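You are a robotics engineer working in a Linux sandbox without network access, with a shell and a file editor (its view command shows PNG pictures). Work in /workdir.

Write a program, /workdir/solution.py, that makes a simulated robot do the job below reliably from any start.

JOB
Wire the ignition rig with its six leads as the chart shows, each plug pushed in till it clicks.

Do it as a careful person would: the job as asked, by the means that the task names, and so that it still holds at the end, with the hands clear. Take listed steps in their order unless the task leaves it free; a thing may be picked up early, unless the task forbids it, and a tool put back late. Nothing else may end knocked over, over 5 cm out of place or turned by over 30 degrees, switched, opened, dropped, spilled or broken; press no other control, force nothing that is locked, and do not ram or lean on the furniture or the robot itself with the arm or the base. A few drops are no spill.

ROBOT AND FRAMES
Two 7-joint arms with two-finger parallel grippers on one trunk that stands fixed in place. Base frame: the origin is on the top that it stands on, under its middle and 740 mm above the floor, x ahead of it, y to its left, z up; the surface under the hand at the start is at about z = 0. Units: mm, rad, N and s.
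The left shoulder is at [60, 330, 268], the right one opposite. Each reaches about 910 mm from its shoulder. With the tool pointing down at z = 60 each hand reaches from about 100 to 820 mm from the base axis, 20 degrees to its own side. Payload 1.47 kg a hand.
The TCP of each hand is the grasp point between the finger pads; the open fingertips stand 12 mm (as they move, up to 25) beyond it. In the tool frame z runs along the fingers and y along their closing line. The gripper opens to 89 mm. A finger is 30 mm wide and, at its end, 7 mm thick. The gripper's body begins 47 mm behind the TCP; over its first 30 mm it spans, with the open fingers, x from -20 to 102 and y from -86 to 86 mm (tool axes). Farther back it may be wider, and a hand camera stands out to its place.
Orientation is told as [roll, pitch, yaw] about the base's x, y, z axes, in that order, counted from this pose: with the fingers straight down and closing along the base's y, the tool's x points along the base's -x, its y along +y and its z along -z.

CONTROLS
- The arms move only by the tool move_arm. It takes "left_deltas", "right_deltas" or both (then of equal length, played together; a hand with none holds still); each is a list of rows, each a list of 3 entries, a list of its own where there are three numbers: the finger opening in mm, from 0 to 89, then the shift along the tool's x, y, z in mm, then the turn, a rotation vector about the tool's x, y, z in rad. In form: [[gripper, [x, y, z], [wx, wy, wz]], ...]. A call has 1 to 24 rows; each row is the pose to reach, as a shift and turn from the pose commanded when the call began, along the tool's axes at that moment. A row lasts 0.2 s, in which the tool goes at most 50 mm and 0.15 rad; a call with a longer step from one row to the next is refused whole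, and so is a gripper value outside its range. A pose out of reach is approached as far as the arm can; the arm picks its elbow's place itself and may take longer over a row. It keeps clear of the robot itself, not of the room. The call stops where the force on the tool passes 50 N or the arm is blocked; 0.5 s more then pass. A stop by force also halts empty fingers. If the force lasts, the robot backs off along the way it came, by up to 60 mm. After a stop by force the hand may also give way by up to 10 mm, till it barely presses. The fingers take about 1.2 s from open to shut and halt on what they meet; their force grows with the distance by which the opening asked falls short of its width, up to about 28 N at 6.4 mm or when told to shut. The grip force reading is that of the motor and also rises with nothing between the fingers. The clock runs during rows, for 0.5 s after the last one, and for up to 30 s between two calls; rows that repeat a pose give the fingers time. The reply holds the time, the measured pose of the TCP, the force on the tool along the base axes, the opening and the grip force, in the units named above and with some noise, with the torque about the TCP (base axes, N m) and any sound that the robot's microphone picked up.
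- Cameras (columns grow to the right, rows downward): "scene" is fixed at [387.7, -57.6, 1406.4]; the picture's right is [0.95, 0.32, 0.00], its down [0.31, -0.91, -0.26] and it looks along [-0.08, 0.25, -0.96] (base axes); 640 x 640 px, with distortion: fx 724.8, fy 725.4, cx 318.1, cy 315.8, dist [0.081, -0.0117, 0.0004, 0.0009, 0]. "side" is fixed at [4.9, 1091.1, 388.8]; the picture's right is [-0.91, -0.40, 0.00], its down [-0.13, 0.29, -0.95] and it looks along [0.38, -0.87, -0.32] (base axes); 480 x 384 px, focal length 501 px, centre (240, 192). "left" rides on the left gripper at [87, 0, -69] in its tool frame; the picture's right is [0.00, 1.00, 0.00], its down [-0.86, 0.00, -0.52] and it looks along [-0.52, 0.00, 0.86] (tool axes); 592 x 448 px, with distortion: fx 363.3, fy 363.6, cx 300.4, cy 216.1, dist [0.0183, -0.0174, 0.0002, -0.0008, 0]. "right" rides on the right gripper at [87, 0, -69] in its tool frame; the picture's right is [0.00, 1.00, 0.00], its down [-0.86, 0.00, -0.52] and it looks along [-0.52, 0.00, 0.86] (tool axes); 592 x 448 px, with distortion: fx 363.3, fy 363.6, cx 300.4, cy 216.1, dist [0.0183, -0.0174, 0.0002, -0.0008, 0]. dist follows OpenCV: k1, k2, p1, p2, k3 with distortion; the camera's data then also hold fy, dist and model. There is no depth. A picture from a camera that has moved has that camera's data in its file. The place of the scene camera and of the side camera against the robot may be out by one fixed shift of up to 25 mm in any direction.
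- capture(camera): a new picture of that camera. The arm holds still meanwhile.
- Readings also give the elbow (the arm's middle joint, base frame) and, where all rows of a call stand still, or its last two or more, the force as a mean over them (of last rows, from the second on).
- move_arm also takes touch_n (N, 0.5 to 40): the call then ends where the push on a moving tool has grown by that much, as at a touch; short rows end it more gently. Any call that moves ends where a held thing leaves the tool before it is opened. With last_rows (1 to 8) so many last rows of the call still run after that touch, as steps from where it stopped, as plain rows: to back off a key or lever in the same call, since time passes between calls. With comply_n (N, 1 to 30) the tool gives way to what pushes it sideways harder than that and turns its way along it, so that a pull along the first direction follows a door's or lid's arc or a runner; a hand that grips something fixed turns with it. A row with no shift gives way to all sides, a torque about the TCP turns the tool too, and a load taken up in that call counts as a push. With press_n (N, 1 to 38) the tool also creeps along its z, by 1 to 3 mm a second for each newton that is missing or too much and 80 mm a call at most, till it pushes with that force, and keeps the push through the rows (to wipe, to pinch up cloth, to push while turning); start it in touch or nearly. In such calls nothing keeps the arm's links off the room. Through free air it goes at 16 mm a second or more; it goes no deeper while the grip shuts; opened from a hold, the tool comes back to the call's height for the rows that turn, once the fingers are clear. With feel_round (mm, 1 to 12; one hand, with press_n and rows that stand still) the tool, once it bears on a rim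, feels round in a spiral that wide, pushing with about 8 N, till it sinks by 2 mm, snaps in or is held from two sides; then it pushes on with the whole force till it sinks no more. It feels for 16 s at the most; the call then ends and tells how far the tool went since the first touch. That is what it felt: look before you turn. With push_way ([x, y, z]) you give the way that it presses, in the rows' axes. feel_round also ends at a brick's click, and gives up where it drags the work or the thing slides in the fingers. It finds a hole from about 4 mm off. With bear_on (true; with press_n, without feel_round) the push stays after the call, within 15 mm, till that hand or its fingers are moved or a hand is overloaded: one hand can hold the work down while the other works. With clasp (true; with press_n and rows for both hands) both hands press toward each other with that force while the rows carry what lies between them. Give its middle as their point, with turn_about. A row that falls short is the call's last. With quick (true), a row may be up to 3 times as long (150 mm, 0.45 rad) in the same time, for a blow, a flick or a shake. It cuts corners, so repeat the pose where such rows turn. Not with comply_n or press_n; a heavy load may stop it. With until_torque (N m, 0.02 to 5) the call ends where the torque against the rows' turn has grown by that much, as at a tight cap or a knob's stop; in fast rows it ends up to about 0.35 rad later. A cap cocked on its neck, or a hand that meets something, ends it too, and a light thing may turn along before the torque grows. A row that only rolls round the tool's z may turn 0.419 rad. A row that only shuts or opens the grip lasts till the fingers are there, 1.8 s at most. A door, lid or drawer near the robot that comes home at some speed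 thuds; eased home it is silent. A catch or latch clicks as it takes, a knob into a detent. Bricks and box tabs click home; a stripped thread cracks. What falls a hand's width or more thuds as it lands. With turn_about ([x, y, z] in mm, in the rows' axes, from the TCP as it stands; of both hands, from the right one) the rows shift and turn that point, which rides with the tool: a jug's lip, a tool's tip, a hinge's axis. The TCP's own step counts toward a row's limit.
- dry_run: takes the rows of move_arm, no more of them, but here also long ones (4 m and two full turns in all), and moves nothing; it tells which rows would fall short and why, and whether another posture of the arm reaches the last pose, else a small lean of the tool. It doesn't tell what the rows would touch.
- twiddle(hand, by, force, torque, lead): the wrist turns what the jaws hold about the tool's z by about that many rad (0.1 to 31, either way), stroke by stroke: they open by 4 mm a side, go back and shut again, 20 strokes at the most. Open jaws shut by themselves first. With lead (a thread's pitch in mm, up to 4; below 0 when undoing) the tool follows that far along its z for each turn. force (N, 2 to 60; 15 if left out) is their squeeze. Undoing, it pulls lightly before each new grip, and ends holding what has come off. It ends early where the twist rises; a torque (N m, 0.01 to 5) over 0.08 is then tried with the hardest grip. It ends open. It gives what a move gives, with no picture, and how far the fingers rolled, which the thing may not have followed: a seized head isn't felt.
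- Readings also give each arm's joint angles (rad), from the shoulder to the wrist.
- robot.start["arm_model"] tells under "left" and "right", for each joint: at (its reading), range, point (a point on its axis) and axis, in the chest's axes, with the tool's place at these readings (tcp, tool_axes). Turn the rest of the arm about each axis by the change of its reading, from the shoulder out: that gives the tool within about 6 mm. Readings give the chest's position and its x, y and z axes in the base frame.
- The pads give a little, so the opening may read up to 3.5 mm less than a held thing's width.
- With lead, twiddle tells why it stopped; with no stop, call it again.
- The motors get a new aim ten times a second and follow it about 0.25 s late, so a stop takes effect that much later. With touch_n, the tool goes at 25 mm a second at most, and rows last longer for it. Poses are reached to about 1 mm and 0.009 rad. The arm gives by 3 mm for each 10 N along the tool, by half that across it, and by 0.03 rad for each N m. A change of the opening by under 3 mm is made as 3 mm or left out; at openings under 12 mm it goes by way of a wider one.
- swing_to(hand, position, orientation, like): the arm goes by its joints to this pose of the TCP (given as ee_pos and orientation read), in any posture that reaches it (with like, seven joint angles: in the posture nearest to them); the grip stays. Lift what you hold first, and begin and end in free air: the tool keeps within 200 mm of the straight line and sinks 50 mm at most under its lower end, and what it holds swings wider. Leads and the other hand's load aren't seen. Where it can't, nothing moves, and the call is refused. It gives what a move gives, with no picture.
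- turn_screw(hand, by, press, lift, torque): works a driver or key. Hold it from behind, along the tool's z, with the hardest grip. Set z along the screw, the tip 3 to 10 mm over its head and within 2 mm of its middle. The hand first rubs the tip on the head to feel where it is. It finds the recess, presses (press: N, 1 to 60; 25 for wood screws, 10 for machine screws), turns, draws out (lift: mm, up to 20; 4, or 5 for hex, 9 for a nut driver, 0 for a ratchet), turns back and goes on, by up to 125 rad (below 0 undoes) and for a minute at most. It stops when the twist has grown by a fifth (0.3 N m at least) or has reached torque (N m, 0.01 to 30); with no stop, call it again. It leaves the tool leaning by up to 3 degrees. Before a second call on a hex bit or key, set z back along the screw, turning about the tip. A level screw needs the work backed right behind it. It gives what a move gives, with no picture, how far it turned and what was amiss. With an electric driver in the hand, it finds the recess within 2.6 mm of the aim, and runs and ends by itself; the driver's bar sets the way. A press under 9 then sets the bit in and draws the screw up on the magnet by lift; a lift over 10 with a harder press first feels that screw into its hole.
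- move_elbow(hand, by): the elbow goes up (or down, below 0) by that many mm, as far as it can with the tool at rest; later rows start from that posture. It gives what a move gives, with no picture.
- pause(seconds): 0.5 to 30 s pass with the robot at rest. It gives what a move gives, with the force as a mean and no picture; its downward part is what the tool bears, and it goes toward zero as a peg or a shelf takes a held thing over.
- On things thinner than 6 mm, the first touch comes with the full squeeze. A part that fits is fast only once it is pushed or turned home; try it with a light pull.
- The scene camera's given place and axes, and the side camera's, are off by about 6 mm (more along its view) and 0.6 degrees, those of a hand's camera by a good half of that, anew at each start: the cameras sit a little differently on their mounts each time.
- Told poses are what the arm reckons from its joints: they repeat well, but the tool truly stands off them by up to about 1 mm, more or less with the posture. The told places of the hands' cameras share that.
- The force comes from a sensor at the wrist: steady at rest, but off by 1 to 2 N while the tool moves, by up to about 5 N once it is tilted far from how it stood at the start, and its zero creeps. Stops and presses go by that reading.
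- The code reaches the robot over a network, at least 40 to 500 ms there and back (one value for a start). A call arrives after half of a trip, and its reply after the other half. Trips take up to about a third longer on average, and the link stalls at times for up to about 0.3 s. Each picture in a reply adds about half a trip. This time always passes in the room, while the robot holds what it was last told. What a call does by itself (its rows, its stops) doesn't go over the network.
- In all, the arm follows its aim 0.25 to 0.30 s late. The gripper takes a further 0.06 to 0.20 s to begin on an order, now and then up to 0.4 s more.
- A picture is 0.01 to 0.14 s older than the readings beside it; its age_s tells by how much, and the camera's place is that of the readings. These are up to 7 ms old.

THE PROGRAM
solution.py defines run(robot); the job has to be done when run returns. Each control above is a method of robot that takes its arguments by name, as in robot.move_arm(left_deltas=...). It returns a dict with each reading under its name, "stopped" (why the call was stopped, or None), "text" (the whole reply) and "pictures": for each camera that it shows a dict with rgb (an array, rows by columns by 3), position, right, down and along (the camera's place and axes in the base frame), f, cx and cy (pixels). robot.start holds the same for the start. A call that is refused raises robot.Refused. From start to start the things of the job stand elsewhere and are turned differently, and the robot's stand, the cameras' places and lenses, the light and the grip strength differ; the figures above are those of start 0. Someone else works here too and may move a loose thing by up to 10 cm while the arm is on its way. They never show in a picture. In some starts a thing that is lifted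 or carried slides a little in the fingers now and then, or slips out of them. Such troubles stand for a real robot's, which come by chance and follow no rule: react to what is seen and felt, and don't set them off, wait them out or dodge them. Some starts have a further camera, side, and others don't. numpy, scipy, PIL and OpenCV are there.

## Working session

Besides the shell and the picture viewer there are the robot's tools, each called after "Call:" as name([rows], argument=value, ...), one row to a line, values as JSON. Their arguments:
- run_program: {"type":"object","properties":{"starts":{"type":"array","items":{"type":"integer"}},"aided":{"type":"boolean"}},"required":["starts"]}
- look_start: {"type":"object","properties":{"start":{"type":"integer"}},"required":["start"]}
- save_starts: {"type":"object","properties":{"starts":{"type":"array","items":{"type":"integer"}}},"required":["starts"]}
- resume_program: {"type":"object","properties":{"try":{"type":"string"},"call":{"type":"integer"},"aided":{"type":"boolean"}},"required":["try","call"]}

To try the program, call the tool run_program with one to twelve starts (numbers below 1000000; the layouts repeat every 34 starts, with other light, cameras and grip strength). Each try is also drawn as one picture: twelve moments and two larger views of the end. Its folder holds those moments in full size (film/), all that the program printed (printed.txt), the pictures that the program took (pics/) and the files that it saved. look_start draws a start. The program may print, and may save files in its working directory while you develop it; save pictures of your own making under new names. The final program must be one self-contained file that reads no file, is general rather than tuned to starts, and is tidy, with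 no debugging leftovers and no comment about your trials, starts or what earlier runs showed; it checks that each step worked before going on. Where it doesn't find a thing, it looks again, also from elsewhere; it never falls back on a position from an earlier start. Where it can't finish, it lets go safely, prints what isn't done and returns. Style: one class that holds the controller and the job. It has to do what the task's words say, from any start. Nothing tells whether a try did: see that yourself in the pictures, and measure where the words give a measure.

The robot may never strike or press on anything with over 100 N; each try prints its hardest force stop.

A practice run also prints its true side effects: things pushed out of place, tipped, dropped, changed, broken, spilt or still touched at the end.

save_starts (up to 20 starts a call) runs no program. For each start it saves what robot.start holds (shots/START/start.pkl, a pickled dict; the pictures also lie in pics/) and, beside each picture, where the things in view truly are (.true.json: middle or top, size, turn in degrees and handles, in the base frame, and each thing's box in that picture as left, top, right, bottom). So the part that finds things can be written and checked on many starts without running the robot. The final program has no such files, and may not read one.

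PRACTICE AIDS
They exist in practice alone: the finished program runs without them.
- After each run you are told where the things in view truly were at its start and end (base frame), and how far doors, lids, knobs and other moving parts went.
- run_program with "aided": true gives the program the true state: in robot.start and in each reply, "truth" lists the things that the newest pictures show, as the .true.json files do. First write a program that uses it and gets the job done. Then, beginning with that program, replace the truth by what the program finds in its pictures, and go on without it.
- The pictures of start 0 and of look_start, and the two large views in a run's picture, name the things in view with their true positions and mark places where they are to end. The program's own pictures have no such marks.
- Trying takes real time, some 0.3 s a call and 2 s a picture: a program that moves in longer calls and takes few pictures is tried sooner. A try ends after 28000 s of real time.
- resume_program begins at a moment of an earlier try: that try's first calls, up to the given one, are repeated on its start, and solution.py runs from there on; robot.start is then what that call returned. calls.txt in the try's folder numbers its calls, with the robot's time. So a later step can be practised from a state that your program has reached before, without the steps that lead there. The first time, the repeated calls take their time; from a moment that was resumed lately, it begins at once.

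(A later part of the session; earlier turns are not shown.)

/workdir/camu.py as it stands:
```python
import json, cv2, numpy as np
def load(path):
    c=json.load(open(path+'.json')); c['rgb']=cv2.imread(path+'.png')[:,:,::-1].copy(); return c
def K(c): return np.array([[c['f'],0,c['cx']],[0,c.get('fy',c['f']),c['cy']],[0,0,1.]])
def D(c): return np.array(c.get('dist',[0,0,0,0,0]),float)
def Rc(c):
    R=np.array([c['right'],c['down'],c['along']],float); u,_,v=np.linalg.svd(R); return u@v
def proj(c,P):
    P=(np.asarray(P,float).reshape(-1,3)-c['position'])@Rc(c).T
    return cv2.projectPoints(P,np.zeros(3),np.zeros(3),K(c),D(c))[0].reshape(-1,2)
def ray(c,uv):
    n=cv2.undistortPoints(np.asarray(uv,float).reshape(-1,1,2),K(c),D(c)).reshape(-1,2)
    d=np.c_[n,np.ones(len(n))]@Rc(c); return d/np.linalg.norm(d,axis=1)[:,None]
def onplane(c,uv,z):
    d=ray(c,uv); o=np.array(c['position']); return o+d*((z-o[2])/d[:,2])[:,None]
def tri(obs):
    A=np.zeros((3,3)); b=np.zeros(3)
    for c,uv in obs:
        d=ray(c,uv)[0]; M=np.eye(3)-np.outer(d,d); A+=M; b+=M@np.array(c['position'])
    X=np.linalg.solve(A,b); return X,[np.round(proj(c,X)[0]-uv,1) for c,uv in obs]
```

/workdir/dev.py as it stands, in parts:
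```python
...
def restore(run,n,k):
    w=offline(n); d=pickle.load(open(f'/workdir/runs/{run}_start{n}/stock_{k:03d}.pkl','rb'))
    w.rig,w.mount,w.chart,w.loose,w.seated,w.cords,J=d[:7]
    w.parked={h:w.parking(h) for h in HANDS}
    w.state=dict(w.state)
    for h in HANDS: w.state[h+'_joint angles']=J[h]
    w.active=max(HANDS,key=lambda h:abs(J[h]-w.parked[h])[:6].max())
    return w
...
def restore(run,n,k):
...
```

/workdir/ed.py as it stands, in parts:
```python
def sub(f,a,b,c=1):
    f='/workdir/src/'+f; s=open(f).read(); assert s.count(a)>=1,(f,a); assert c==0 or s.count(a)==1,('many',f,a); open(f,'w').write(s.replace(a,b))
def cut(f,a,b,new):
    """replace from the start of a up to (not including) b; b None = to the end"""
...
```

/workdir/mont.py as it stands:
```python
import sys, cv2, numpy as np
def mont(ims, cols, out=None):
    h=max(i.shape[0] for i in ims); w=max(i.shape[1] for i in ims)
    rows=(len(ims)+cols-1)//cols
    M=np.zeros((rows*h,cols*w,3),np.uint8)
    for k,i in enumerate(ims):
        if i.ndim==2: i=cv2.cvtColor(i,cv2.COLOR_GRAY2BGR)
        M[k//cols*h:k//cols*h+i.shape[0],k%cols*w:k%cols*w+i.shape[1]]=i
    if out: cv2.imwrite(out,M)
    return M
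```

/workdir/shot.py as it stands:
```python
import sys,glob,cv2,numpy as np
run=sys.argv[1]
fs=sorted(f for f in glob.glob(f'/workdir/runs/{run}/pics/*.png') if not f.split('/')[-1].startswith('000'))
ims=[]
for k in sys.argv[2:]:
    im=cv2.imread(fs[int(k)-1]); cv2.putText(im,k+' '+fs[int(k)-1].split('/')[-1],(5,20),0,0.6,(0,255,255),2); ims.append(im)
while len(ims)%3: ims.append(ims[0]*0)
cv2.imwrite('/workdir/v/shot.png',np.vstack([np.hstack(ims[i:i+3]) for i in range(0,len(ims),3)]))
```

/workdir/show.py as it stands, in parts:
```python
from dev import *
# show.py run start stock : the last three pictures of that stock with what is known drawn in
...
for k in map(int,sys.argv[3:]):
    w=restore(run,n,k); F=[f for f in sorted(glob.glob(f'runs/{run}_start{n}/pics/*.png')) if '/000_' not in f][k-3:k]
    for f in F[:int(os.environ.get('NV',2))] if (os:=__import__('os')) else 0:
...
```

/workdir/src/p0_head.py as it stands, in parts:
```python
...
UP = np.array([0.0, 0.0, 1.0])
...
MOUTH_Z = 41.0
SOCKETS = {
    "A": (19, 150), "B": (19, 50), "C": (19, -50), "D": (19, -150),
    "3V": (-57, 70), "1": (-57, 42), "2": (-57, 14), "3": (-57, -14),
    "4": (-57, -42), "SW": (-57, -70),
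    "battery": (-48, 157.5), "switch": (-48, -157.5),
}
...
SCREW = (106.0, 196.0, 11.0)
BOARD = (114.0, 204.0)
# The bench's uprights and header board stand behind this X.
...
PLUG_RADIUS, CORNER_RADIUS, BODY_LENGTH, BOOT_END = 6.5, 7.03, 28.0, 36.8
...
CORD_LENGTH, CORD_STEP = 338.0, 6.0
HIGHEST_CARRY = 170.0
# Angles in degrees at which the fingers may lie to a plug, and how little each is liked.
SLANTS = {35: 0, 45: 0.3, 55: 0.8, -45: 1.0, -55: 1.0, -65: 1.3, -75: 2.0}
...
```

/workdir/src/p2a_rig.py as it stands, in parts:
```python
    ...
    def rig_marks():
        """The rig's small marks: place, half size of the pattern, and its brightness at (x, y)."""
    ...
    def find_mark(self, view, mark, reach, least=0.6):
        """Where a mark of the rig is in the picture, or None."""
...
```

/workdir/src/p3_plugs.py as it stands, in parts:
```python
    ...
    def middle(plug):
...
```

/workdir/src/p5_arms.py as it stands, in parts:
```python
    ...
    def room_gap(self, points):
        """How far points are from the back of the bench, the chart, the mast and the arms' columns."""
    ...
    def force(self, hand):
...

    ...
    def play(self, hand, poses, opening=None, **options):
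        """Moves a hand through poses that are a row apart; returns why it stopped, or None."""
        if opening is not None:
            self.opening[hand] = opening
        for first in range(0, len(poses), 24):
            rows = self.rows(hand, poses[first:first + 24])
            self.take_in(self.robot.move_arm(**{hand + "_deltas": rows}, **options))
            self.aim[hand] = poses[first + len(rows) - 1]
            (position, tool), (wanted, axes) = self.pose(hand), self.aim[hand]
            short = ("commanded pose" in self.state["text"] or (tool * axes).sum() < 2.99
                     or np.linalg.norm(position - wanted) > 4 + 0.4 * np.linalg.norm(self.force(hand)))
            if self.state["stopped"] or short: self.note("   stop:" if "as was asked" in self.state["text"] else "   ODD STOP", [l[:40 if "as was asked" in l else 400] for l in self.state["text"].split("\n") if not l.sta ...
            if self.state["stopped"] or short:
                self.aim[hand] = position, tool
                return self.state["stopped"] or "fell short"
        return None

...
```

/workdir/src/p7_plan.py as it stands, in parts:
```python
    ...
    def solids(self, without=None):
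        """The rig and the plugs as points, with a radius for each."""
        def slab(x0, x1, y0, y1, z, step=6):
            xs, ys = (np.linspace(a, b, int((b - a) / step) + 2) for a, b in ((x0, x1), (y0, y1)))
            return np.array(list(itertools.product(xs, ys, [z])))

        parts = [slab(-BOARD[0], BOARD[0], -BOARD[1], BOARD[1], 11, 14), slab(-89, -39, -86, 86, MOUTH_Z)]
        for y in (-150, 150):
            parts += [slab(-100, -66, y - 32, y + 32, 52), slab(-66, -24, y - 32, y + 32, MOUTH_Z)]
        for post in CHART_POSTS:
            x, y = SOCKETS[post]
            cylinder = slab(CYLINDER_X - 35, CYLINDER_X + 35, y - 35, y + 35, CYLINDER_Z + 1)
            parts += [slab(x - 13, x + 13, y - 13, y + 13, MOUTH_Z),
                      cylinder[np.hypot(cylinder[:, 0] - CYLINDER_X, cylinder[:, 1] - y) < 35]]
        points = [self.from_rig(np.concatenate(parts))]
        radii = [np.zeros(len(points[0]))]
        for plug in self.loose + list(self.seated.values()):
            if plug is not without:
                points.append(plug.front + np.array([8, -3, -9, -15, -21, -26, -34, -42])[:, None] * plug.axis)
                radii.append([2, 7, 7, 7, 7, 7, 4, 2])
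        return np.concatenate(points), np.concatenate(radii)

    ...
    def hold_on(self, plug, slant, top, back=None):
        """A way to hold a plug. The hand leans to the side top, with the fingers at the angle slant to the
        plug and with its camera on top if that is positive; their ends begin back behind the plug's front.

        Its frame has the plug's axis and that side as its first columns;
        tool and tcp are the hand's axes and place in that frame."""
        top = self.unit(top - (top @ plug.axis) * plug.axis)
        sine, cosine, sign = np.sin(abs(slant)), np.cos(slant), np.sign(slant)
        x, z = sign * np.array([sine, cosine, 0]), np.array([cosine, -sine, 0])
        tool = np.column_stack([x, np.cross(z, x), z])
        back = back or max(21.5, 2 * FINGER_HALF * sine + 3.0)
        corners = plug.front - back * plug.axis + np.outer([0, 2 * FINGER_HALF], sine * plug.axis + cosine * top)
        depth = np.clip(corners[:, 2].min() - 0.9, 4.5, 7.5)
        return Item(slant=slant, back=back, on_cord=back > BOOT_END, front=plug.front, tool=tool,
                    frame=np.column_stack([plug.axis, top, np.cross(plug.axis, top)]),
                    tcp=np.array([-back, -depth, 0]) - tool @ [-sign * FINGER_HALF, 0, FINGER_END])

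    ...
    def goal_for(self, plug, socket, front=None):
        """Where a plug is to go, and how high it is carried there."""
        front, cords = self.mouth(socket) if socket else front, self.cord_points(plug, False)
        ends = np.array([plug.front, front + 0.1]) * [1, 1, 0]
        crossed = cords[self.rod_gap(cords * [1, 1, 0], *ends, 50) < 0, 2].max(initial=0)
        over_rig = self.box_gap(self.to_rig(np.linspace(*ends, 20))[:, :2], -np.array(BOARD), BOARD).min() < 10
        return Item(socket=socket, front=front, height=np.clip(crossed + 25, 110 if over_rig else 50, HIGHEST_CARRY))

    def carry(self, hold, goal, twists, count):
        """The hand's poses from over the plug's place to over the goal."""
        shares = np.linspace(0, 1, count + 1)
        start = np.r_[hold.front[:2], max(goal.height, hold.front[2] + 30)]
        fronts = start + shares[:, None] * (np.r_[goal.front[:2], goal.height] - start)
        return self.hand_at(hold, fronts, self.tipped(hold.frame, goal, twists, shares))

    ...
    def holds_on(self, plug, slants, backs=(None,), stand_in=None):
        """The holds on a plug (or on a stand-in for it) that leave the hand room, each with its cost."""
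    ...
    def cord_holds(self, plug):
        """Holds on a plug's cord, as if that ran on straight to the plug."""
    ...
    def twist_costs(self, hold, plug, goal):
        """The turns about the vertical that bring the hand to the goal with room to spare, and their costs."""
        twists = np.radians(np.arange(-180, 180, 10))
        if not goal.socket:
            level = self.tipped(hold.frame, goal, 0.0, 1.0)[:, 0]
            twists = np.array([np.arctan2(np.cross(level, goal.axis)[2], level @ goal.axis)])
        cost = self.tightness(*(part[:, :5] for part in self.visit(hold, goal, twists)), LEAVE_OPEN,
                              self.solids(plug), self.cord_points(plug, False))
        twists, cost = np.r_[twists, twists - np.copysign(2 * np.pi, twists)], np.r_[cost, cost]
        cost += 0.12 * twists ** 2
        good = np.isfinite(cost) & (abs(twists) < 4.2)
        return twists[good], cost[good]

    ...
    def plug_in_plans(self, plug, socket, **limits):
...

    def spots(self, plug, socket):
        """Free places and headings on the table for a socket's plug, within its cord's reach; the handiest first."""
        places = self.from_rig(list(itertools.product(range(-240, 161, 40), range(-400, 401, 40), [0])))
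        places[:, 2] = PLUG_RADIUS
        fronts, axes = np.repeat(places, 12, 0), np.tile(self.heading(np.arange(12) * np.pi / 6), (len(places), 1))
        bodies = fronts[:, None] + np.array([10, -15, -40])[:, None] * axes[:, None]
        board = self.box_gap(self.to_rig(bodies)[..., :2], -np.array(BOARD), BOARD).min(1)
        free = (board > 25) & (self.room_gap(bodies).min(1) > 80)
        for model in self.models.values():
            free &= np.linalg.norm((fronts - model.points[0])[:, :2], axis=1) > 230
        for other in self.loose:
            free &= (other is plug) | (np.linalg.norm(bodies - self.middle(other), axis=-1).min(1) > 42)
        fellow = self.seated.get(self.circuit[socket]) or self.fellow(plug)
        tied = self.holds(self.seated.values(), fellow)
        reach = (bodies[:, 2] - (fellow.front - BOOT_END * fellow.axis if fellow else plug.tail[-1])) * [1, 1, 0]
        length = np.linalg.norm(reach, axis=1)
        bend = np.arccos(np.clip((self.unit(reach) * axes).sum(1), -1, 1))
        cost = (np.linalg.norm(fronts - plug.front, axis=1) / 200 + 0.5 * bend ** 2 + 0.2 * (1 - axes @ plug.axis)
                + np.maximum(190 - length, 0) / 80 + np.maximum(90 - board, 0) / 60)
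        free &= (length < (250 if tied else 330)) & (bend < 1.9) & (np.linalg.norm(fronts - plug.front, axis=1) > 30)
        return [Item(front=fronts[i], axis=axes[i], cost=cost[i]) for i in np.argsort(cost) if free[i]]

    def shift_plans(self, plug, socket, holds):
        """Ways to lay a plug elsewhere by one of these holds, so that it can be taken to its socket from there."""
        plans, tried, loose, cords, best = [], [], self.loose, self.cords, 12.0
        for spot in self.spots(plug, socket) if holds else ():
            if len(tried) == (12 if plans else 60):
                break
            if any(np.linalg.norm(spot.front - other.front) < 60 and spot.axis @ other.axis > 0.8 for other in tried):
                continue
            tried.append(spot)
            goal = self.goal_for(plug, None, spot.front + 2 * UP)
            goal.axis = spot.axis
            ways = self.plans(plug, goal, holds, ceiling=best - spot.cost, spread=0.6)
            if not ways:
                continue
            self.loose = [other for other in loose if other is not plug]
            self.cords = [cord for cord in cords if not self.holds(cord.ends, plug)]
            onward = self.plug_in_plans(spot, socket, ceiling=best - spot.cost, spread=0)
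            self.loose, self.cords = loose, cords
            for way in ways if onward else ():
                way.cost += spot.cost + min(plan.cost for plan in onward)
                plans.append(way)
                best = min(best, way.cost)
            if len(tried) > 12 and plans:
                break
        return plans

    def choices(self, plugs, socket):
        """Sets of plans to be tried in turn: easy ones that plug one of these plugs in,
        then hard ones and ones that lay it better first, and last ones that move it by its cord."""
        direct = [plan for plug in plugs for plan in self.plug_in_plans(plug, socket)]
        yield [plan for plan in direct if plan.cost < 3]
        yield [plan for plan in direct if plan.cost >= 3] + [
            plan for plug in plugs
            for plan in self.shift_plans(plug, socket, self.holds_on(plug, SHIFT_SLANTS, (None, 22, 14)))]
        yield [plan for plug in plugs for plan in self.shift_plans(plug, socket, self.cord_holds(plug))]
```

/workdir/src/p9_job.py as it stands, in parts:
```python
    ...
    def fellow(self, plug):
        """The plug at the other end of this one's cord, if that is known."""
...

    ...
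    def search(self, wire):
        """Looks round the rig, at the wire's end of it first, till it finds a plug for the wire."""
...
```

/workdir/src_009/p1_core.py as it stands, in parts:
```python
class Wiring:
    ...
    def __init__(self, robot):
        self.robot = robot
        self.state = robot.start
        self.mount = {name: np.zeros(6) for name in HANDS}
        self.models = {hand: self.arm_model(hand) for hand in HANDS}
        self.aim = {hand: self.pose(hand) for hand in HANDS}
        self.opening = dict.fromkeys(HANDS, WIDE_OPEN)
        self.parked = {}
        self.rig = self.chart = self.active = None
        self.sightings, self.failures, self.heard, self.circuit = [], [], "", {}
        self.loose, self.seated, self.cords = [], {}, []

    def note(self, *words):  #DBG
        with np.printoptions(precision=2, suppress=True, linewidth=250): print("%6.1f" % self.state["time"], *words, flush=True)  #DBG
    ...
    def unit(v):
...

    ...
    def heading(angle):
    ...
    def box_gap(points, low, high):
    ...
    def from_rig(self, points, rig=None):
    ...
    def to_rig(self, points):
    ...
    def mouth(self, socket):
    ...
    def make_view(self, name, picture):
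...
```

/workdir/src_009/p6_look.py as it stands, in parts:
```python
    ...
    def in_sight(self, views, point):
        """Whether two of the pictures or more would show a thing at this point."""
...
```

```bash
cd /workdir; sed -n 75,116p src/p2a_rig.py | head -14; sed -n 1,27p src/p3_plugs.py; sed -n '/def plug_seeds/,$p' src/p3_plugs.py; cat > t_emp.py <<'E'
from dev import *
import collections
run=sys.argv[1]; S=collections.defaultdict(collections.Counter)
for n in map(int,sys.argv[2:]):
    F=[f for f in sorted(glob.glob(f'runs/{run}_start{n}/pics/*.png')) if '/000_' not in f]
    for st in sorted(glob.glob(f'runs/{run}_start{n}/stock*')):
        k=int(st[-7:-4]); w=restore(run,n,k)
        V=[w.make_view(f[:-4].split('_')[-1],load(f[:-4])) for f in F[k-3:k]]
        M=w.rig_marks()
        for so in SOCKETS:
            if not w.in_sight(V,w.mouth(so)+14*UP): continue
            c=sum(w.find_mark(v,M[so],2,0.7) is not None for v in V)
            col={'battery':'red','3V':'red','switch':'blue','SW':'blue'}.get(so,'orange')
            kind='post' if so in 'ABCD' else 'num' if so.isdigit() else so
            S[kind,so in w.seated][c]+=1
            if c and so in w.seated: print(n,k,so,c)
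for k in sorted(S): print(k,sorted(S[k].items()))
E
python t_emp.py 010 0 1 2 3 4 5 6 7 11 15
```

```text
        step = max(0.35, reach / 25)
        local = self.lattice([0, 0, 0], [1, 0, 0], [0, 1, 0], half, half, step)
        pattern = cv2.GaussianBlur(np.float32(brightness(local[..., 0], local[..., 1])), (0, 0), 0.5 / step)
        points = self.from_rig(self.lattice(place, [1, 0, 0], [0, 1, 0], half + reach, half + reach, step))
        patch = self.sample(view.rgb[..., 1], self.project(view, points), np.nan)
        if np.isnan(patch).any():
            return None
        score, cell = self.peak(cv2.matchTemplate(np.float32(patch), pattern, cv2.TM_CCOEFF_NORMED))
        if score < least:
            return None
        return self.project(view, self.from_rig(np.array(place) + [cell[0] * step, cell[1] * step, 0]))

    def sight_marks(self, view, reach):
        """The rig's marks that a picture shows, without those that disagree with the rest; None if too few."""
    # ----------------------------------------------------------- the plugs

    def colour_maps(self, view, colour):
        """Where the picture has this colour, how strongly, and where nothing can be told."""
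        if colour in view.maps:
            return view.maps[colour]
        r, g, b = np.moveaxis(cv2.GaussianBlur(view.rgb, (0, 0), 0.7), -1, 0)
        hue = (g - b) / np.maximum(r - b, 1)
        if colour == "blue":
            mask = (b - r > 0.42 * b + 6) & (b - g > 0.22 * b + 4)
            strength = view.rgb[..., 2] - 0.5 * view.rgb[..., 0] - 0.5 * view.rgb[..., 1]
        else:
            mask = (r - g > 0.3 * r + 4) & ((hue > 0.18) & (hue < 0.56) if colour == "orange" else abs(hue) < 0.18)
            strength = view.rgb[..., 0] - view.rgb[..., 1]
        known = np.ones(mask.shape, np.uint8)
        if view.name in HANDS:
            known[self.finger_zone(view) & (np.maximum(g, b) < 95) & (abs(r - g) < 14) & (abs(b - g) < 14)] = 0
        if colour != "orange":
            x, y = SOCKETS["battery" if colour == "red" else "switch"]
            corners = list(itertools.product((x - 14.5, x + 14.5), (y - 14.5, y + 14.5), (26, MOUTH_Z + 0.5)))
            cv2.fillConvexPoly(known, cv2.convexHull(np.int32(self.project(view, self.from_rig(corners)).round())), 0)
        solid = cv2.morphologyEx(np.uint8(mask), cv2.MORPH_CLOSE, np.ones((3, 3), np.uint8))
        view.maps[colour] = Item(mask=np.float32(mask), strength=strength, known=np.float32(known),
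                                 depth=cv2.distanceTransform(solid, cv2.DIST_L2, 5))
        return view.maps[colour]

    @staticmethod
    def plug_seeds(self, views, colour):
        """Points that lie well inside this colour in two pictures or more, the best first."""
        heights = np.r_[6.5:170:3.0]
        points = []
        for view in views:
            maps, eye = self.colour_maps(view, colour), self.placed(view)[0]
            depth = maps.depth * maps.known
            ridge = (depth >= cv2.dilate(depth, np.ones((3, 3))) - 0.5) & (depth > 2.8 * view.focal[0] / eye[2])
            pixels = np.argwhere(ridge)[:, ::-1]
            if len(pixels):
                pixels = pixels[np.unique(pixels // 4, axis=0, return_index=True)[1]]
                rays = self.rays(view, pixels)
                rays = rays[rays[:, 2] < -0.3]
                points.append((eye + rays[:, None] * ((heights - eye[2]) / rays[:, 2:])[..., None]).reshape(-1, 3))
        if not points:
            return np.zeros((0, 3))
        points = np.concatenate(points)
        points = points[(abs(self.to_rig(points)[:, :2]) < (560, 640)).all(1)]
        votes, score = np.zeros(len(points)), -points[:, 2] / 600
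        for view in views:
            maps, pixels = self.colour_maps(view, colour), self.project(view, points)
            size = self.sample(maps.depth, pixels) * np.linalg.norm(points - self.placed(view)[0], axis=1) / view.focal[0]
            known = self.sample(maps.known, pixels) > 0.5
            votes += known & (size > 3)
            score += np.where(known, np.minimum(size / 6.5, 1) - 0.4, 0)
        keep = (votes >= 2) & (score > 0.25)
        return points[keep][np.argsort(-score[keep])]

    def find_plugs(self, views, colour):
        """The loose plugs of this colour that two or more of the pictures show."""
        seeds, fits = self.plug_seeds(views, colour), []
        seated, plugs = [plug for plug in self.seated.values() if plug.colour == colour], []
        for plug in seated:
            seeds = seeds[sum(self.covers(view, plug, seeds).astype(int) for view in views) < 2]
        for _ in range(16):
            if not len(seeds):
                break
            tries = [self.fit_plug(views, colour, *guess) for guess in self.plug_guesses(views, colour, seeds[0])]
            tries = [fit for fit in tries if fit.views >= 2 and fit.support > 0.5 and self.has_room(fit)]
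            spent = np.linalg.norm(seeds - seeds[0], axis=1) < 8
            if tries:
                fits.append(max(tries, key=lambda fit: fit.support))
                if fits[-1].support > 0.75:
                    spent |= sum(self.covers(view, fits[-1], seeds).astype(int) for view in views) >= 2
            seeds = seeds[~spent]
        for fit in sorted(fits, key=lambda fit: -fit.support):
            body = fit.front - np.linspace(4, 24, 6)[:, None] * fit.axis
            own = 0
            for view in views:
                shown = self.sample(self.colour_maps(view, colour).mask, self.project(view, body)) > 0.5
                for plug in seated + plugs:
                    shown &= ~self.covers(view, plug, body)
                own += shown.mean() > 0.6
            if own >= 2:
                plugs.append(fit)
        plugs = [self.settled(views, plug) for plug in plugs]
        return [plug for plug in plugs if plug.support > 0.5][:PLUG_COUNT[colour] - len(seated)]

    def has_room(self, plug):
        """Whether a plug could be there: not in the table, in a coloured socket or in a seated plug."""
        body = plug.front - np.array([3, 14, 25])[:, None] * plug.axis
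        gaps = [self.rod_gap(body, other.front, other.front + BOOT_END * UP, 10) for other in self.seated.values()]
        gaps += [self.box_gap(self.to_rig(body) - [*SOCKETS[socket], 0], np.array([-14, -14, 0]), [14, 14, MOUTH_Z]) - 2
                 for socket in ("battery", "switch")]
        return min(np.min(gaps), body[1, 2] - 2) > 0

    def covers(self, view, plug, points):
        """Which of the points lie on the plug as this view sees them."""
        ends = self.project(view, [plug.front, plug.front - plug.axis * BOOT_END])
        span, offset = ends[1] - ends[0], self.project(view, points) - ends[0]
        miss = offset - np.clip(offset @ span / max(span @ span, 1e-6), 0, 1)[:, None] * span
        return np.linalg.norm(miss, axis=1) < 7 * view.focal[0] / np.linalg.norm(plug.front - self.placed(view)[0])

    @staticmethod
    def middle(plug):
        return plug.front - plug.axis * BODY_LENGTH / 2

11 92 battery 3
11 108 battery 3
11 111 battery 2
11 121 battery 2
11 125 A 2
11 135 A 2
11 141 A 2
11 151 battery 3
11 165 C 3
11 165 3V 2
11 165 3 3
11 165 4 3
11 165 battery 2
11 202 D 3
11 205 C 2
11 205 D 2
11 205 4 2
11 205 SW 2
11 210 D 3
11 210 3 3
11 210 4 3
11 210 SW 3
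11 210 switch 1
11 213 D 3
11 221 3 1
11 221 4 2
11 221 SW 2
11 229 D 1
11 250 3 3
11 250 SW 3
('3V', False) [(0, 8), (1, 1), (2, 12), (3, 17)]
('3V', True) [(0, 29), (2, 1)]
('SW', False) [(0, 5), (1, 2), (2, 9), (3, 14)]
('SW', True) [(0, 4), (2, 2), (3, 2)]
('battery', False) [(0, 16), (1, 4), (2, 2), (3, 35)]
('battery', True) [(0, 31), (2, 3), (3, 3)]
('num', False) [(0, 13), (1, 12), (2, 14), (3, 36)]
('num', True) [(0, 132), (1, 1), (2, 2), (3, 5)]
('post', False) [(0, 13), (1, 2), (2, 8), (3, 114)]
('post', True) [(0, 307), (1, 1), (2, 5), (3, 4)]
('switch', False) [(0, 8), (1, 10), (2, 7), (3, 2)]
('switch', True) [(0, 19), (1, 1)]
```

```bash
cd /workdir; sed -i "s|^fs=sorted(f for f in glob.glob(f'/workdir/runs/{run}/pics/\*.png') if not f.split('/')\[-1\].startswith('000'))|fs=sorted((f for f in glob.glob(f'/workdir/runs/{run}/pics/*.png') if not f.split('/')[-1].startswith('000')),key=lambda f:int(f.split('/')[-1].split('_')[0]))|" shot.py; cat >> dev.py <<'E'
def files(run,n): return sorted((f for f in glob.glob(f'/workdir/runs/{run}_start{n}/pics/*.png') if '/000_' not in f),key=lambda f:int(f.split('/')[-1].split('_')[0]))
def views_at(w,run,n,k,c=3): return [w.make_view(f[:-4].split('_')[-1],load(f[:-4])) for f in files(run,n)[k-c:k]]
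E
sed -i "s|F=\[f for f in sorted(glob.glob(f'runs/{run}_start{n}/pics/\*.png')) if '/000_' not in f\]\[k-3:k\]|F=files(run,n)[k-3:k]|" show.py; python shot.py 010_start11 192 193 194; grep -n -B3 -A3 "161[5-7]\.[0-9]" runs/010_start11/calls.txt | cut -c1-250 | head -20
```

```text
773-773 1611.6 s move_arm
774-774 1611.9 s capture
775-775 1613.2 s move_arm
776:776 1615.2 s move_arm
777:777 1617.0 s move_arm
778-778 1619.4 s move_arm
779-779 1621.1 s move_arm
780-780 1624.3 s swing_to
```

View /workdir/v/shot.png

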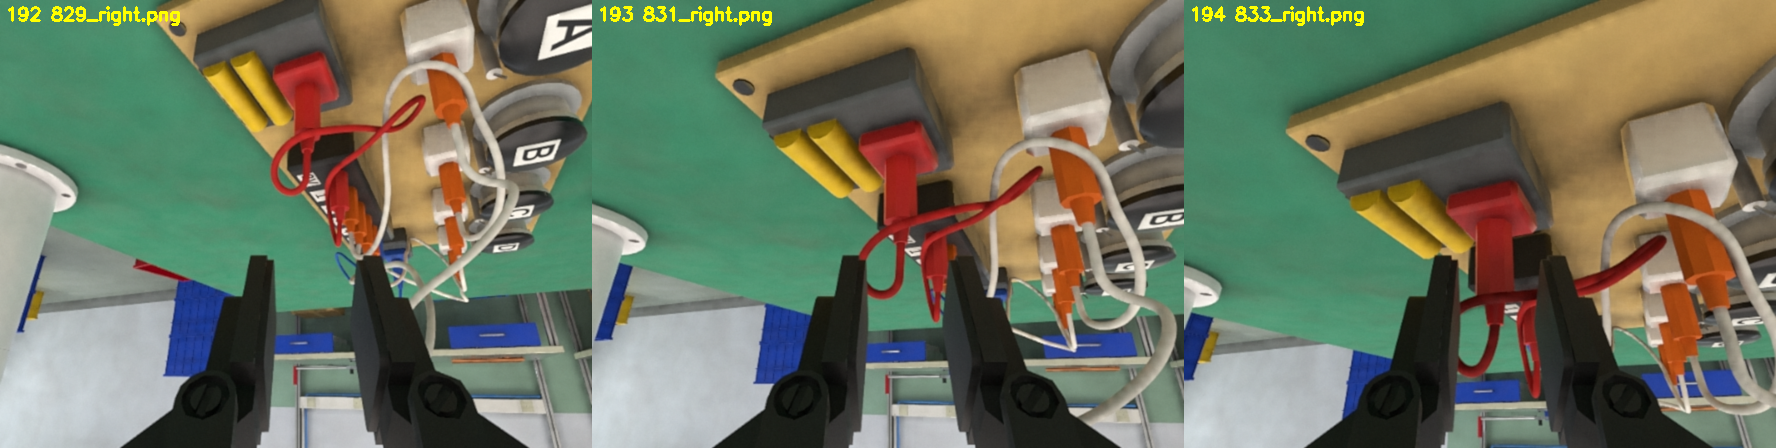

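```bash
cd /workdir; cat > t_spring.py <<'E'
from dev import *
import os
for d in sorted(glob.glob('runs/00[89]_start*')+glob.glob('runs/010_start*')):
    run,n=d[5:8],int(d.split('start')[1]); stocks=sorted(glob.glob(d+'/stock*'))
    L=open(d+'/printed.txt').read().split('\n'); cnt=0; plan=None
    for i,l in enumerate(L):
        if re.match(r' *[\d.]+    (plug|seated|cord) ',l) and not re.match(r' *[\d.]+    (plug|seated|cord) ',L[i-1]): cnt+=1
        m=re.search(r'plan (\w+) (\w+) \[(.*?)\] to \[(.*?)\] slant (\S+) lean \S+ twist (\S+) back (\d+)',l)
        if m: plan=(m,cnt)
        if 'RESULT None True' in l and plan and int(plan[0][7])<37 and cnt<len(stocks):
            m,c=plan; a=restore(run,n,int(stocks[c-1][-7:-4])); b=restore(run,n,int(stocks[cnt][-7:-4]))
            p0=np.array(m[3].split(),float); g=np.array(m[4].split(),float)
            P=[p for p in a.loose if np.linalg.norm(a.to_rig(p.front)-p0)<3]; Q=[p for p in b.loose if np.linalg.norm(b.to_rig(p.front)-g)<70 and p.colour==m[2]]
            if not P or not Q: continue
            p,q=P[0],min(Q,key=lambda p:np.linalg.norm(b.to_rig(p.front)-g)); f=a.fellow(p)
            if f is None: continue
            az=lambda v:np.arctan2(v[1],v[0]); wrap=lambda x:(x+np.pi)%(2*np.pi)-np.pi
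            fb=f.front-BOOT_END*f.axis; ga=az(p.axis)+np.radians(float(m[6])); gb=a.from_rig(g)-BOOT_END*a.heading(np.array(ga))
            c0=p.front-BOOT_END*p.axis-fb; c1=gb-fb; c2=q.front-BOOT_END*q.axis-fb
            print(run,n,m[2][:3],'tied' if f.axis[2]<-.9 else 'free','len %.0f->%.0f'%(np.hypot(*c0[:2]),np.hypot(*c1[:2])),'bend now %4.0f goal %4.0f got %4.0f'%tuple(np.degrees([wrap(az(p.axis)-az(c0)),wrap(ga-az(c1)),wrap(az(q.axis)-az(c2))])),'turned %4.0f'%np.degrees(wrap(az(q.axis)-ga)),'moved %.0f'%np.linalg.norm(b.to_rig(q.front)-g),'pitch %.0f'%np.degrees(np.arcsin(-q.axis[2])))
E
python t_spring.py 2>&1 | sort -k4,4 -s | cut -c1-120
```

```text
009 16 red free len 37->199 bend now -108 goal  -26 got  -37 turned   -9 moved 2 pitch -2
010 11 ora free len 42->151 bend now   90 goal    3 got   52 turned   43 moved 11 pitch 0
010 11 ora free len 156->114 bend now   52 goal   10 got   61 turned   45 moved 9 pitch 0
010 11 ora free len 128->151 bend now   61 goal    3 got   41 turned   33 moved 7 pitch 0
010 11 ora free len 158->183 bend now   41 goal   11 got   35 turned   22 moved 7 pitch 0
010 11 red free len 42->194 bend now  -90 goal    5 got  -33 turned  -34 moved 8 pitch 0
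010 11 ora free len 42->274 bend now  -90 goal    2 got  -13 turned  -14 moved 5 pitch 0
010 15 ora free len 42->151 bend now  -89 goal   -0 got  -51 turned  -45 moved 11 pitch -0
010 15 ora free len 144->137 bend now  -57 goal  -23 got  -50 turned  -25 moved 8 pitch -0
010 15 ora free len 141->137 bend now  -50 goal   -6 got  -54 turned  -43 moved 12 pitch -0
010 15 ora free len 145->136 bend now  -54 goal  -23 got  -50 turned  -25 moved 9 pitch -0
010 15 ora free len 140->137 bend now  -50 goal   -6 got  -54 turned  -42 moved 8 pitch -0
010 15 ora free len 148->136 bend now  -54 goal  -23 got  -50 turned  -24 moved 8 pitch 0
010 15 ora free len 141->136 bend now  -50 goal   -7 got  -51 turned  -39 moved 9 pitch -0
010 15 ora free len 146->136 bend now  -51 goal  -23 got  -50 turned  -25 moved 9 pitch -0
010 15 ora free len 141->136 bend now  -50 goal   -7 got  -53 turned  -40 moved 7 pitch -0
010 15 ora free len 147->136 bend now  -52 goal  -23 got  -49 turned  -24 moved 8 pitch 0
010 15 ora free len 142->180 bend now   56 goal   -0 got   37 turned   34 moved 12 pitch 0
010 3 ora free len 42->144 bend now   90 goal    6 got   34 turned   24 moved 7 pitch -0
010 3 ora free len 42->209 bend now  -90 goal  -15 got  -34 turned  -18 moved 6 pitch 1
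010 4 ora free len 42->206 bend now   90 goal   13 got   31 turned   16 moved 5 pitch -0
010 4 ora free len 42->164 bend now  -90 goal  -13 got  -44 turned  -28 moved 10 pitch -0
010 4 blu free len 42->231 bend now   75 goal   49 got   35 turned  -13 moved 4 pitch 0
010 5 ora free len 42->197 bend now   90 goal   -4 got   36 turned   36 moved 8 pitch 0
010 5 ora free len 42->168 bend now  -90 goal   -9 got  -41 turned  -30 moved 10 pitch -0
010 5 ora free len 38->60 bend now   77 goal    6 got   38 turned   23 moved 6 pitch 0
010 6 ora free len 42->127 bend now   90 goal   19 got   51 turned   28 moved 7 pitch 0
010 6 ora free len 134->130 bend now   51 goal   -1 got   46 turned   43 moved 15 pitch 0
010 6 ora free len 136->92 bend now   47 goal    5 got   59 turned   46 moved 13 pitch 0
010 6 ora free len 106->136 bend now   59 goal   -1 got   37 turned   33 moved 8 pitch 0
010 6 ora free len 141->143 bend now   37 goal  -54 got    4 turned   54 moved 21 pitch 0
010 6 red free len 41->213 bend now  -93 goal  -25 got  -30 turned   -5 moved 3 pitch -0
010 6 ora free len 42->267 bend now  -90 goal   -6 got  -14 turned   -7 moved 3 pitch 0
010 7 ora free len 42->195 bend now   90 goal  -48 got   11 turned   52 moved 13 pitch 0
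010 7 ora free len 43->159 bend now  -89 goal  -16 got  -45 turned  -26 moved 6 pitch 0
010 7 ora free len 154->191 bend now  -47 goal   -5 got  -37 turned  -30 moved 10 pitch 0
010 7 blu free len 42->265 bend now   90 goal   67 got   26 turned  -38 moved 6 pitch 0
009 16 ora tied len 162->235 bend now  -34 goal  -12 got  -17 turned   -4 moved 3 pitch 0
009 16 ora tied len 123->197 bend now   38 goal   13 got   16 turned    3 moved 5 pitch 0
009 16 red tied len 97->184 bend now  -51 goal   10 got  -24 turned  -29 moved 13 pitch 0
009 31 red tied len 90->211 bend now  -40 goal   13 got   10 turned   -4 moved 9 pitch -0
009 31 ora tied len 158->251 bend now  -37 goal  -12 got  -47 turned  -33 moved 15 pitch 20
009 31 ora tied len 138->187 bend now   29 goal   24 got   24 turned   -0 moved 2 pitch -0
010 0 ora tied len 224->242 bend now   28 goal  -20 got   13 turned   29 moved 5 pitch 0
010 0 ora tied len 126->214 bend now  -52 goal    4 got  -23 turned  -24 moved 5 pitch 0
010 1 ora tied len 109->199 bend now  -61 goal  -59 got  -37 turned   21 moved 6 pitch 0
010 1 red tied len 109->211 bend now  -36 goal   14 got  -12 turned  -23 moved 8 pitch 0
010 1 ora tied len 161->231 bend now  -64 goal  -84 got  -44 turned   40 moved 27 pitch 19
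010 11 red tied len 126->227 bend now    1 goal   -6 got  -17 turned   -9 moved 15 pitch 0
010 15 ora tied len 111->182 bend now  -41 goal   -1 got  -20 turned  -17 moved 10 pitch 0
010 2 ora tied len 118->199 bend now  -32 goal  -59 got  -25 turned   35 moved 29 pitch 0
010 2 blu tied len 88->211 bend now   33 goal  -13 got   -1 turned   11 moved 5 pitch -0
010 3 red tied len 69->196 bend now  -57 goal  -16 got  -16 turned   -1 moved 10 pitch 0
010 3 blu tied len 97->185 bend now  -28 goal  -11 got    5 turned   12 moved 3 pitch -0
010 4 ora tied len 147->209 bend now   -7 goal  -75 got   -9 turned   57 moved 24 pitch 0
010 4 blu tied len 209->247 bend now   -1 goal  -20 got   -2 turned   15 moved 2 pitch 0
010 5 ora tied len 137->175 bend now  -21 goal  -68 got  -36 turned   29 moved 9 pitch -0
010 5 blu tied len 117->184 bend now  -51 goal  -10 got  -19 turned  -10 moved 6 pitch -0
010 6 blu tied len 105->196 bend now  -37 goal  -19 got  -19 turned   -1 moved 4 pitch 0
010 7 blu tied len 105->216 bend now  -61 goal  -26 got  -27 turned   -0 moved 3 pitch 0
```

```bash
cd /workdir; grep -H "   seated " runs/010_start*/printed.txt | awk '{s=$(NF-1); v=$NF; if (v>=1 && s<0.35) print}' | cut -c1-120; grep -h "   seated " runs/010_start*/printed.txt | awk '{k=$3; if (k ~ /^[A-D]$/) k="post"; if (k ~ /^[1-4]$/) k="num"; n[k" views "$NF]++} END {for (k in n) print k, n[k]}' | sort; awk '$1>1270 && $1<1280' runs/010_start15/printed.txt | cut -c1-150
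```

```text
runs/010_start0/printed.txt:1243.3    seated 2 [ 6.3  -0.66  2.5 ] 0.12 3
runs/010_start0/printed.txt:1308.7    seated 2 [ 3.64 -2.89  1.94] 0.05 3
3V views 3 33
SW views 2 1
SW views 3 6
battery views 0 26
battery views 1 2
battery views 2 4
battery views 3 1
num views 2 5
num views 3 138
post views 2 8
post views 3 314
switch views 0 17
switch views 2 1
1271.0    heard pop
1271.0    swing right [-0.16 -0.53  0.01  2.34  0.42  1.11  1.05] off [-0.  0.  0.  0.  0. -0. -0.] 
1272.9    swing right [ 0.17 -0.55  0.39  2.54 -0.52  0.99  1.57] off [-0.01 -0.    0.01  0.    0.01 -0.01 -0.01] 
1278.5    seated B [ 0.32 -0.23 -0.44] 0.91 3
1278.5    seated C [ 0.08 -0.54 -0.51] 0.84 3
1278.5    seated D [-0.73 -0.33  0.83] 0.87 3
1278.5    seated switch [0. 0. 0.] 0.00 0
1278.5    cord [array([152., 308.,  13.]), array([-25., 276.,   8.])] score 0.81 top 8
1278.5    cord [array([19., 50., 41.]), array([-57.,  42.,  41.])] score 0.70 top 109
1278.5    cord [array([  19., -150.,   41.]), array([-57., -14.,  41.])] score 0.52 top 115
1278.5 look right [-25. 100.  55.] cost 2.3
```

```bash
cd /workdir; cp -r src src_010; cat ed.py build.py; cat > e1.py <<'E'
from ed import *
# shortfall under load is only the arm's give
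sub('p5_arms.py','> 4 + 0.4 * np.linalg.norm(self.force(hand)))','> 4 + np.linalg.norm(self.force(hand)))')

# board: fine rim, depth over the board
sub('p7_plan.py','''        parts = [slab(-BOARD[0], BOARD[0], -BOARD[1], BOARD[1], 11, 14), slab(-89, -39, -86, 86, MOUTH_Z)]
''','''        x, y = BOARD
        rim = slab(-x, x, -y, y, BOARD_Z, 5)
        parts = [slab(-x, x, -y, y, BOARD_Z, 14), rim[(abs(rim[:, :2]) == BOARD).any(1)],
                 slab(-89, -39, -86, 86, MOUTH_Z)]
''')
sub('p0_head.py','BOARD = (114.0, 204.0)','BOARD, BOARD_Z = (114.0, 204.0), 11.0')
sub('p7_plan.py','''        depth = np.clip(corners[:, 2].min() - 0.9, 4.5, 7.5)
''','''        ground = BOARD_Z * (abs(self.to_rig(corners)[:, :2]) < np.add(BOARD, 5)).all(1)
        depth = np.clip((corners[:, 2] - ground).min() - 0.9, 4.5, 7.5)
''')

# goals with a detour
sub('p7_plan.py','''        return Item(socket=socket, front=front, height=np.clip(crossed + 25, 110 if over_rig else 50, HIGHEST_CARRY))
''','''        height = np.clip(crossed + 25, 110 if over_rig else 50, HIGHEST_CARRY)
        return Item(socket=socket, front=front, height=height, detour=[])
''')
sub('p7_plan.py','''        start = np.r_[hold.front[:2], max(goal.height, hold.front[2] + 30)]
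        fronts = start + shares[:, None] * (np.r_[goal.front[:2], goal.height] - start)
''','''        corners = np.array([np.r_[hold.front[:2], max(goal.height, hold.front[2] + 30)], *goal.detour,
                            np.r_[goal.front[:2], goal.height]])
        fronts = np.stack([np.interp(shares, np.linspace(0, 1, len(corners)), part) for part in corners.T], -1)
''')
sub('p7_plan.py','''            twists = np.array([np.arctan2(np.cross(level, goal.axis)[2], level @ goal.axis)])
''','''            twists = np.arctan2(np.cross(level, goal.axis)[2], level @ goal.axis) + np.array([-0.5, 0, 0.5])
''')
sub('p7_plan.py','''        twists, cost = np.r_[twists''','''        cost += 0 if goal.socket else np.array([0.5, 0, 0.5])
        twists, cost = np.r_[twists''')
cut('p7_plan.py','    def spots(self','    def shift_plans','''    def spots(self, plug, socket):
        """Free places on the table for a socket's plug, well apart and the handiest first.

        Each is within the cord's reach and has the heading that the cord's spring gives the plug there."""
        fellow = self.seated.get(self.circuit[socket]) or self.fellow(plug)
        tied = self.holds(self.seated.values(), fellow)
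        anchor = fellow.front - BOOT_END * fellow.axis if fellow else plug.tail[-1]
        boots = self.from_rig(list(itertools.product(range(-250, 176, 25), range(-425, 426, 25), [0])))
        boots[:, 2] = PLUG_RADIUS
        reach = (boots - anchor) * [1, 1, 0]
        length = np.linalg.norm(reach, axis=1)
        bend = np.full(len(boots), 0.35) if tied else np.clip(1.35 - length / 250, 0.2, 1.2)
        side = np.sign(np.cross(plug.front - anchor, plug.axis)[2])
        axes = self.heading(np.arctan2(reach[:, 1], reach[:, 0]) + side * bend)
        fronts = boots + BOOT_END * axes
        bodies = fronts[:, None] + np.array([10, -15, -40])[:, None] * axes[:, None]
        board = self.box_gap(self.to_rig(bodies)[..., :2], -np.array(BOARD), BOARD).min(1)
        away = np.linalg.norm(fronts - plug.front, axis=1)
        free = (board > 25) & (self.room_gap(bodies).min(1) > 80) & (length < (250 if tied else 330)) & (away > 30)
        for model in self.models.values():
            free &= np.linalg.norm((fronts - model.points[0])[:, :2], axis=1) > 230
        for other in self.loose:
            free &= (other is plug) | (np.linalg.norm(bodies - self.middle(other), axis=-1).min(1) > 42)
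        cost = (away / 200 + 0.2 * (1 - axes @ plug.axis)
                + np.maximum(190 - length, 0) / 80 + np.maximum(90 - board, 0) / 60)
        for place in self.spent[socket]:
            cost += 0.8 + 1.5 * (np.linalg.norm(fronts - place, axis=1) < 45)
        spots = []
        for i in np.argsort(cost):
            if free[i] and all(np.linalg.norm(fronts[i] - spot.front) > 45 for spot in spots):
                spots.append(Item(front=fronts[i], axis=axes[i], cost=cost[i]))
        return spots

''')
cut('p7_plan.py','    def shift_plans','    def choices','''    def shift_plans(self, plug, socket, holds):
        """Ways to lay a plug elsewhere by one of these holds, so that it can be taken to its socket from there."""
        plans, loose, cords, best = [], self.loose, self.cords, 12.0 + 0.8 * len(self.spent[socket])
        for rank, spot in enumerate(self.spots(plug, socket) if holds else ()):
            if plans and rank > 15:
                break
            goal = self.goal_for(plug, None, spot.front + 2 * UP)
            goal.axis, goal.spot = spot.axis, spot.front
            ways = self.plans(plug, goal, holds, ceiling=best - spot.cost, spread=0.6)
            if not ways:
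                continue
            self.loose = [other for other in loose if other is not plug]
            self.cords = [cord for cord in cords if not self.holds(cord.ends, plug)]
            onward = self.plug_in_plans(spot, socket, ceiling=best - spot.cost, spread=0)
            self.loose, self.cords = loose, cords
            for way in ways if onward else ():
                way.cost += spot.cost + min(plan.cost for plan in onward)
                plans.append(way)
                best = min(best, way.cost)
        return plans

    def drag_plans(self, plugs, socket):
        """Ways to draw a socket's plug into the open by its lead: the end that is plugged in already
        comes out, goes high over a free place till the other hangs down to there, and goes in again."""
        partner, plans = self.seated.get(self.circuit[socket]), []
        if partner is None:
            return plans
        plug, holds = (plugs or [partner])[0], self.holds_on(partner, SLANTS)
        spots = [spot for spot in self.spots(plug, socket) if np.linalg.norm(spot.front - plug.front) > 90]
        for spot in spots[:8]:
            goal, place = self.goal_for(partner, self.circuit[socket]), spot.front * [1, 1, 0]
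            beyond = place + 90 * self.unit((place - plug.front) * [1, 1, 0])
            goal.detour = [place + goal.height * UP, beyond + DRAG_HEIGHT * UP, place + goal.height * UP]
            goal.spot = spot.front
            for plan in self.plans(partner, goal, holds):
                plan.cost += spot.cost
                plans.append(plan)
        return plans

''')
sub('p7_plan.py','height=height, detour=[])','height=height, detour=[], spot=None)')
sub('p7_plan.py','''    def choices(self, plugs, socket):
        """Sets of plans to be tried in turn: easy ones that plug one of these plugs in,
        then hard ones and ones that lay it better first, and last ones that move it by its cord."""
''','''    def choices(self, plugs, socket, stuck):
        """Sets of plans to be tried in turn: easy ones that plug one of these plugs in, then hard ones
        and ones that lay it better first, and last, unless the work is stuck, ones that move it by its cord."""
        if stuck:
            yield self.drag_plans(plugs, socket)
''')
sub('p7_plan.py','''self.shift_plans(plug, socket, self.cord_holds(plug))]''','''self.shift_plans(plug, socket, self.cord_holds(plug))]
        yield self.drag_plans(plugs, socket)''')
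sub('p0_head.py','HIGHEST_CARRY = 170.0','HIGHEST_CARRY, DRAG_HEIGHT, CLEAR_HEIGHT = 170.0, 250.0, 240.0')
sub('p1_core.py','''        self.loose, self.seated, self.cords = [], {}, []
''','''        self.loose, self.seated, self.cords = [], {}, []
        self.spent = {socket: [] for socket in SOCKETS}
''')
E
python e1.py; grep -n "BOARD_Z\|SCREW" src/*.py | head
```

```text
def sub(f,a,b,c=1):
    f='/workdir/src/'+f; s=open(f).read(); assert s.count(a)>=1,(f,a); assert c==0 or s.count(a)==1,('many',f,a); open(f,'w').write(s.replace(a,b))
def cut(f,a,b,new):
    """replace from the start of a up to (not including) b; b None = to the end"""
    f='/workdir/src/'+f; s=open(f).read(); i=s.index(a); j=len(s) if b is None else s.index(b,i+1); open(f,'w').write(s[:i]+new+s[j:])
import glob,sys,re
s=''.join(open(f).read() for f in sorted(glob.glob('/workdir/src/p*.py')))
if len(sys.argv)>1 and sys.argv[1]!='final': s+=open(sys.argv[1]).read()
else: s+=open('/workdir/src/run.py').read()
if 'final' in sys.argv: s=''.join(l for l in s.splitlines(True) if '#DBG' not in l)
open('/workdir/solution.py','w').write(s); compile(s,'s','exec'); print(len(s.splitlines()),'lines')
src/p0_head.py:49:SCREW = (106.0, 196.0, 11.0)
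src/p0_head.py:50:BOARD, BOARD_Z = (114.0, 204.0), 11.0
src/p2a_rig.py:69:            marks[f"screw {sx} {sy}"] = ((sx * SCREW[0], sy * SCREW[1], SCREW[2]), 6, disc(4))
src/p7_plan.py:10:        rim = slab(-x, x, -y, y, BOARD_Z, 5)
src/p7_plan.py:11:        parts = [slab(-x, x, -y, y, BOARD_Z, 14), rim[(abs(rim[:, :2]) == BOARD).any(1)],
src/p7_plan.py:78:        ground = BOARD_Z * (abs(self.to_rig(corners)[:, :2]) < np.add(BOARD, 5)).all(1)
```

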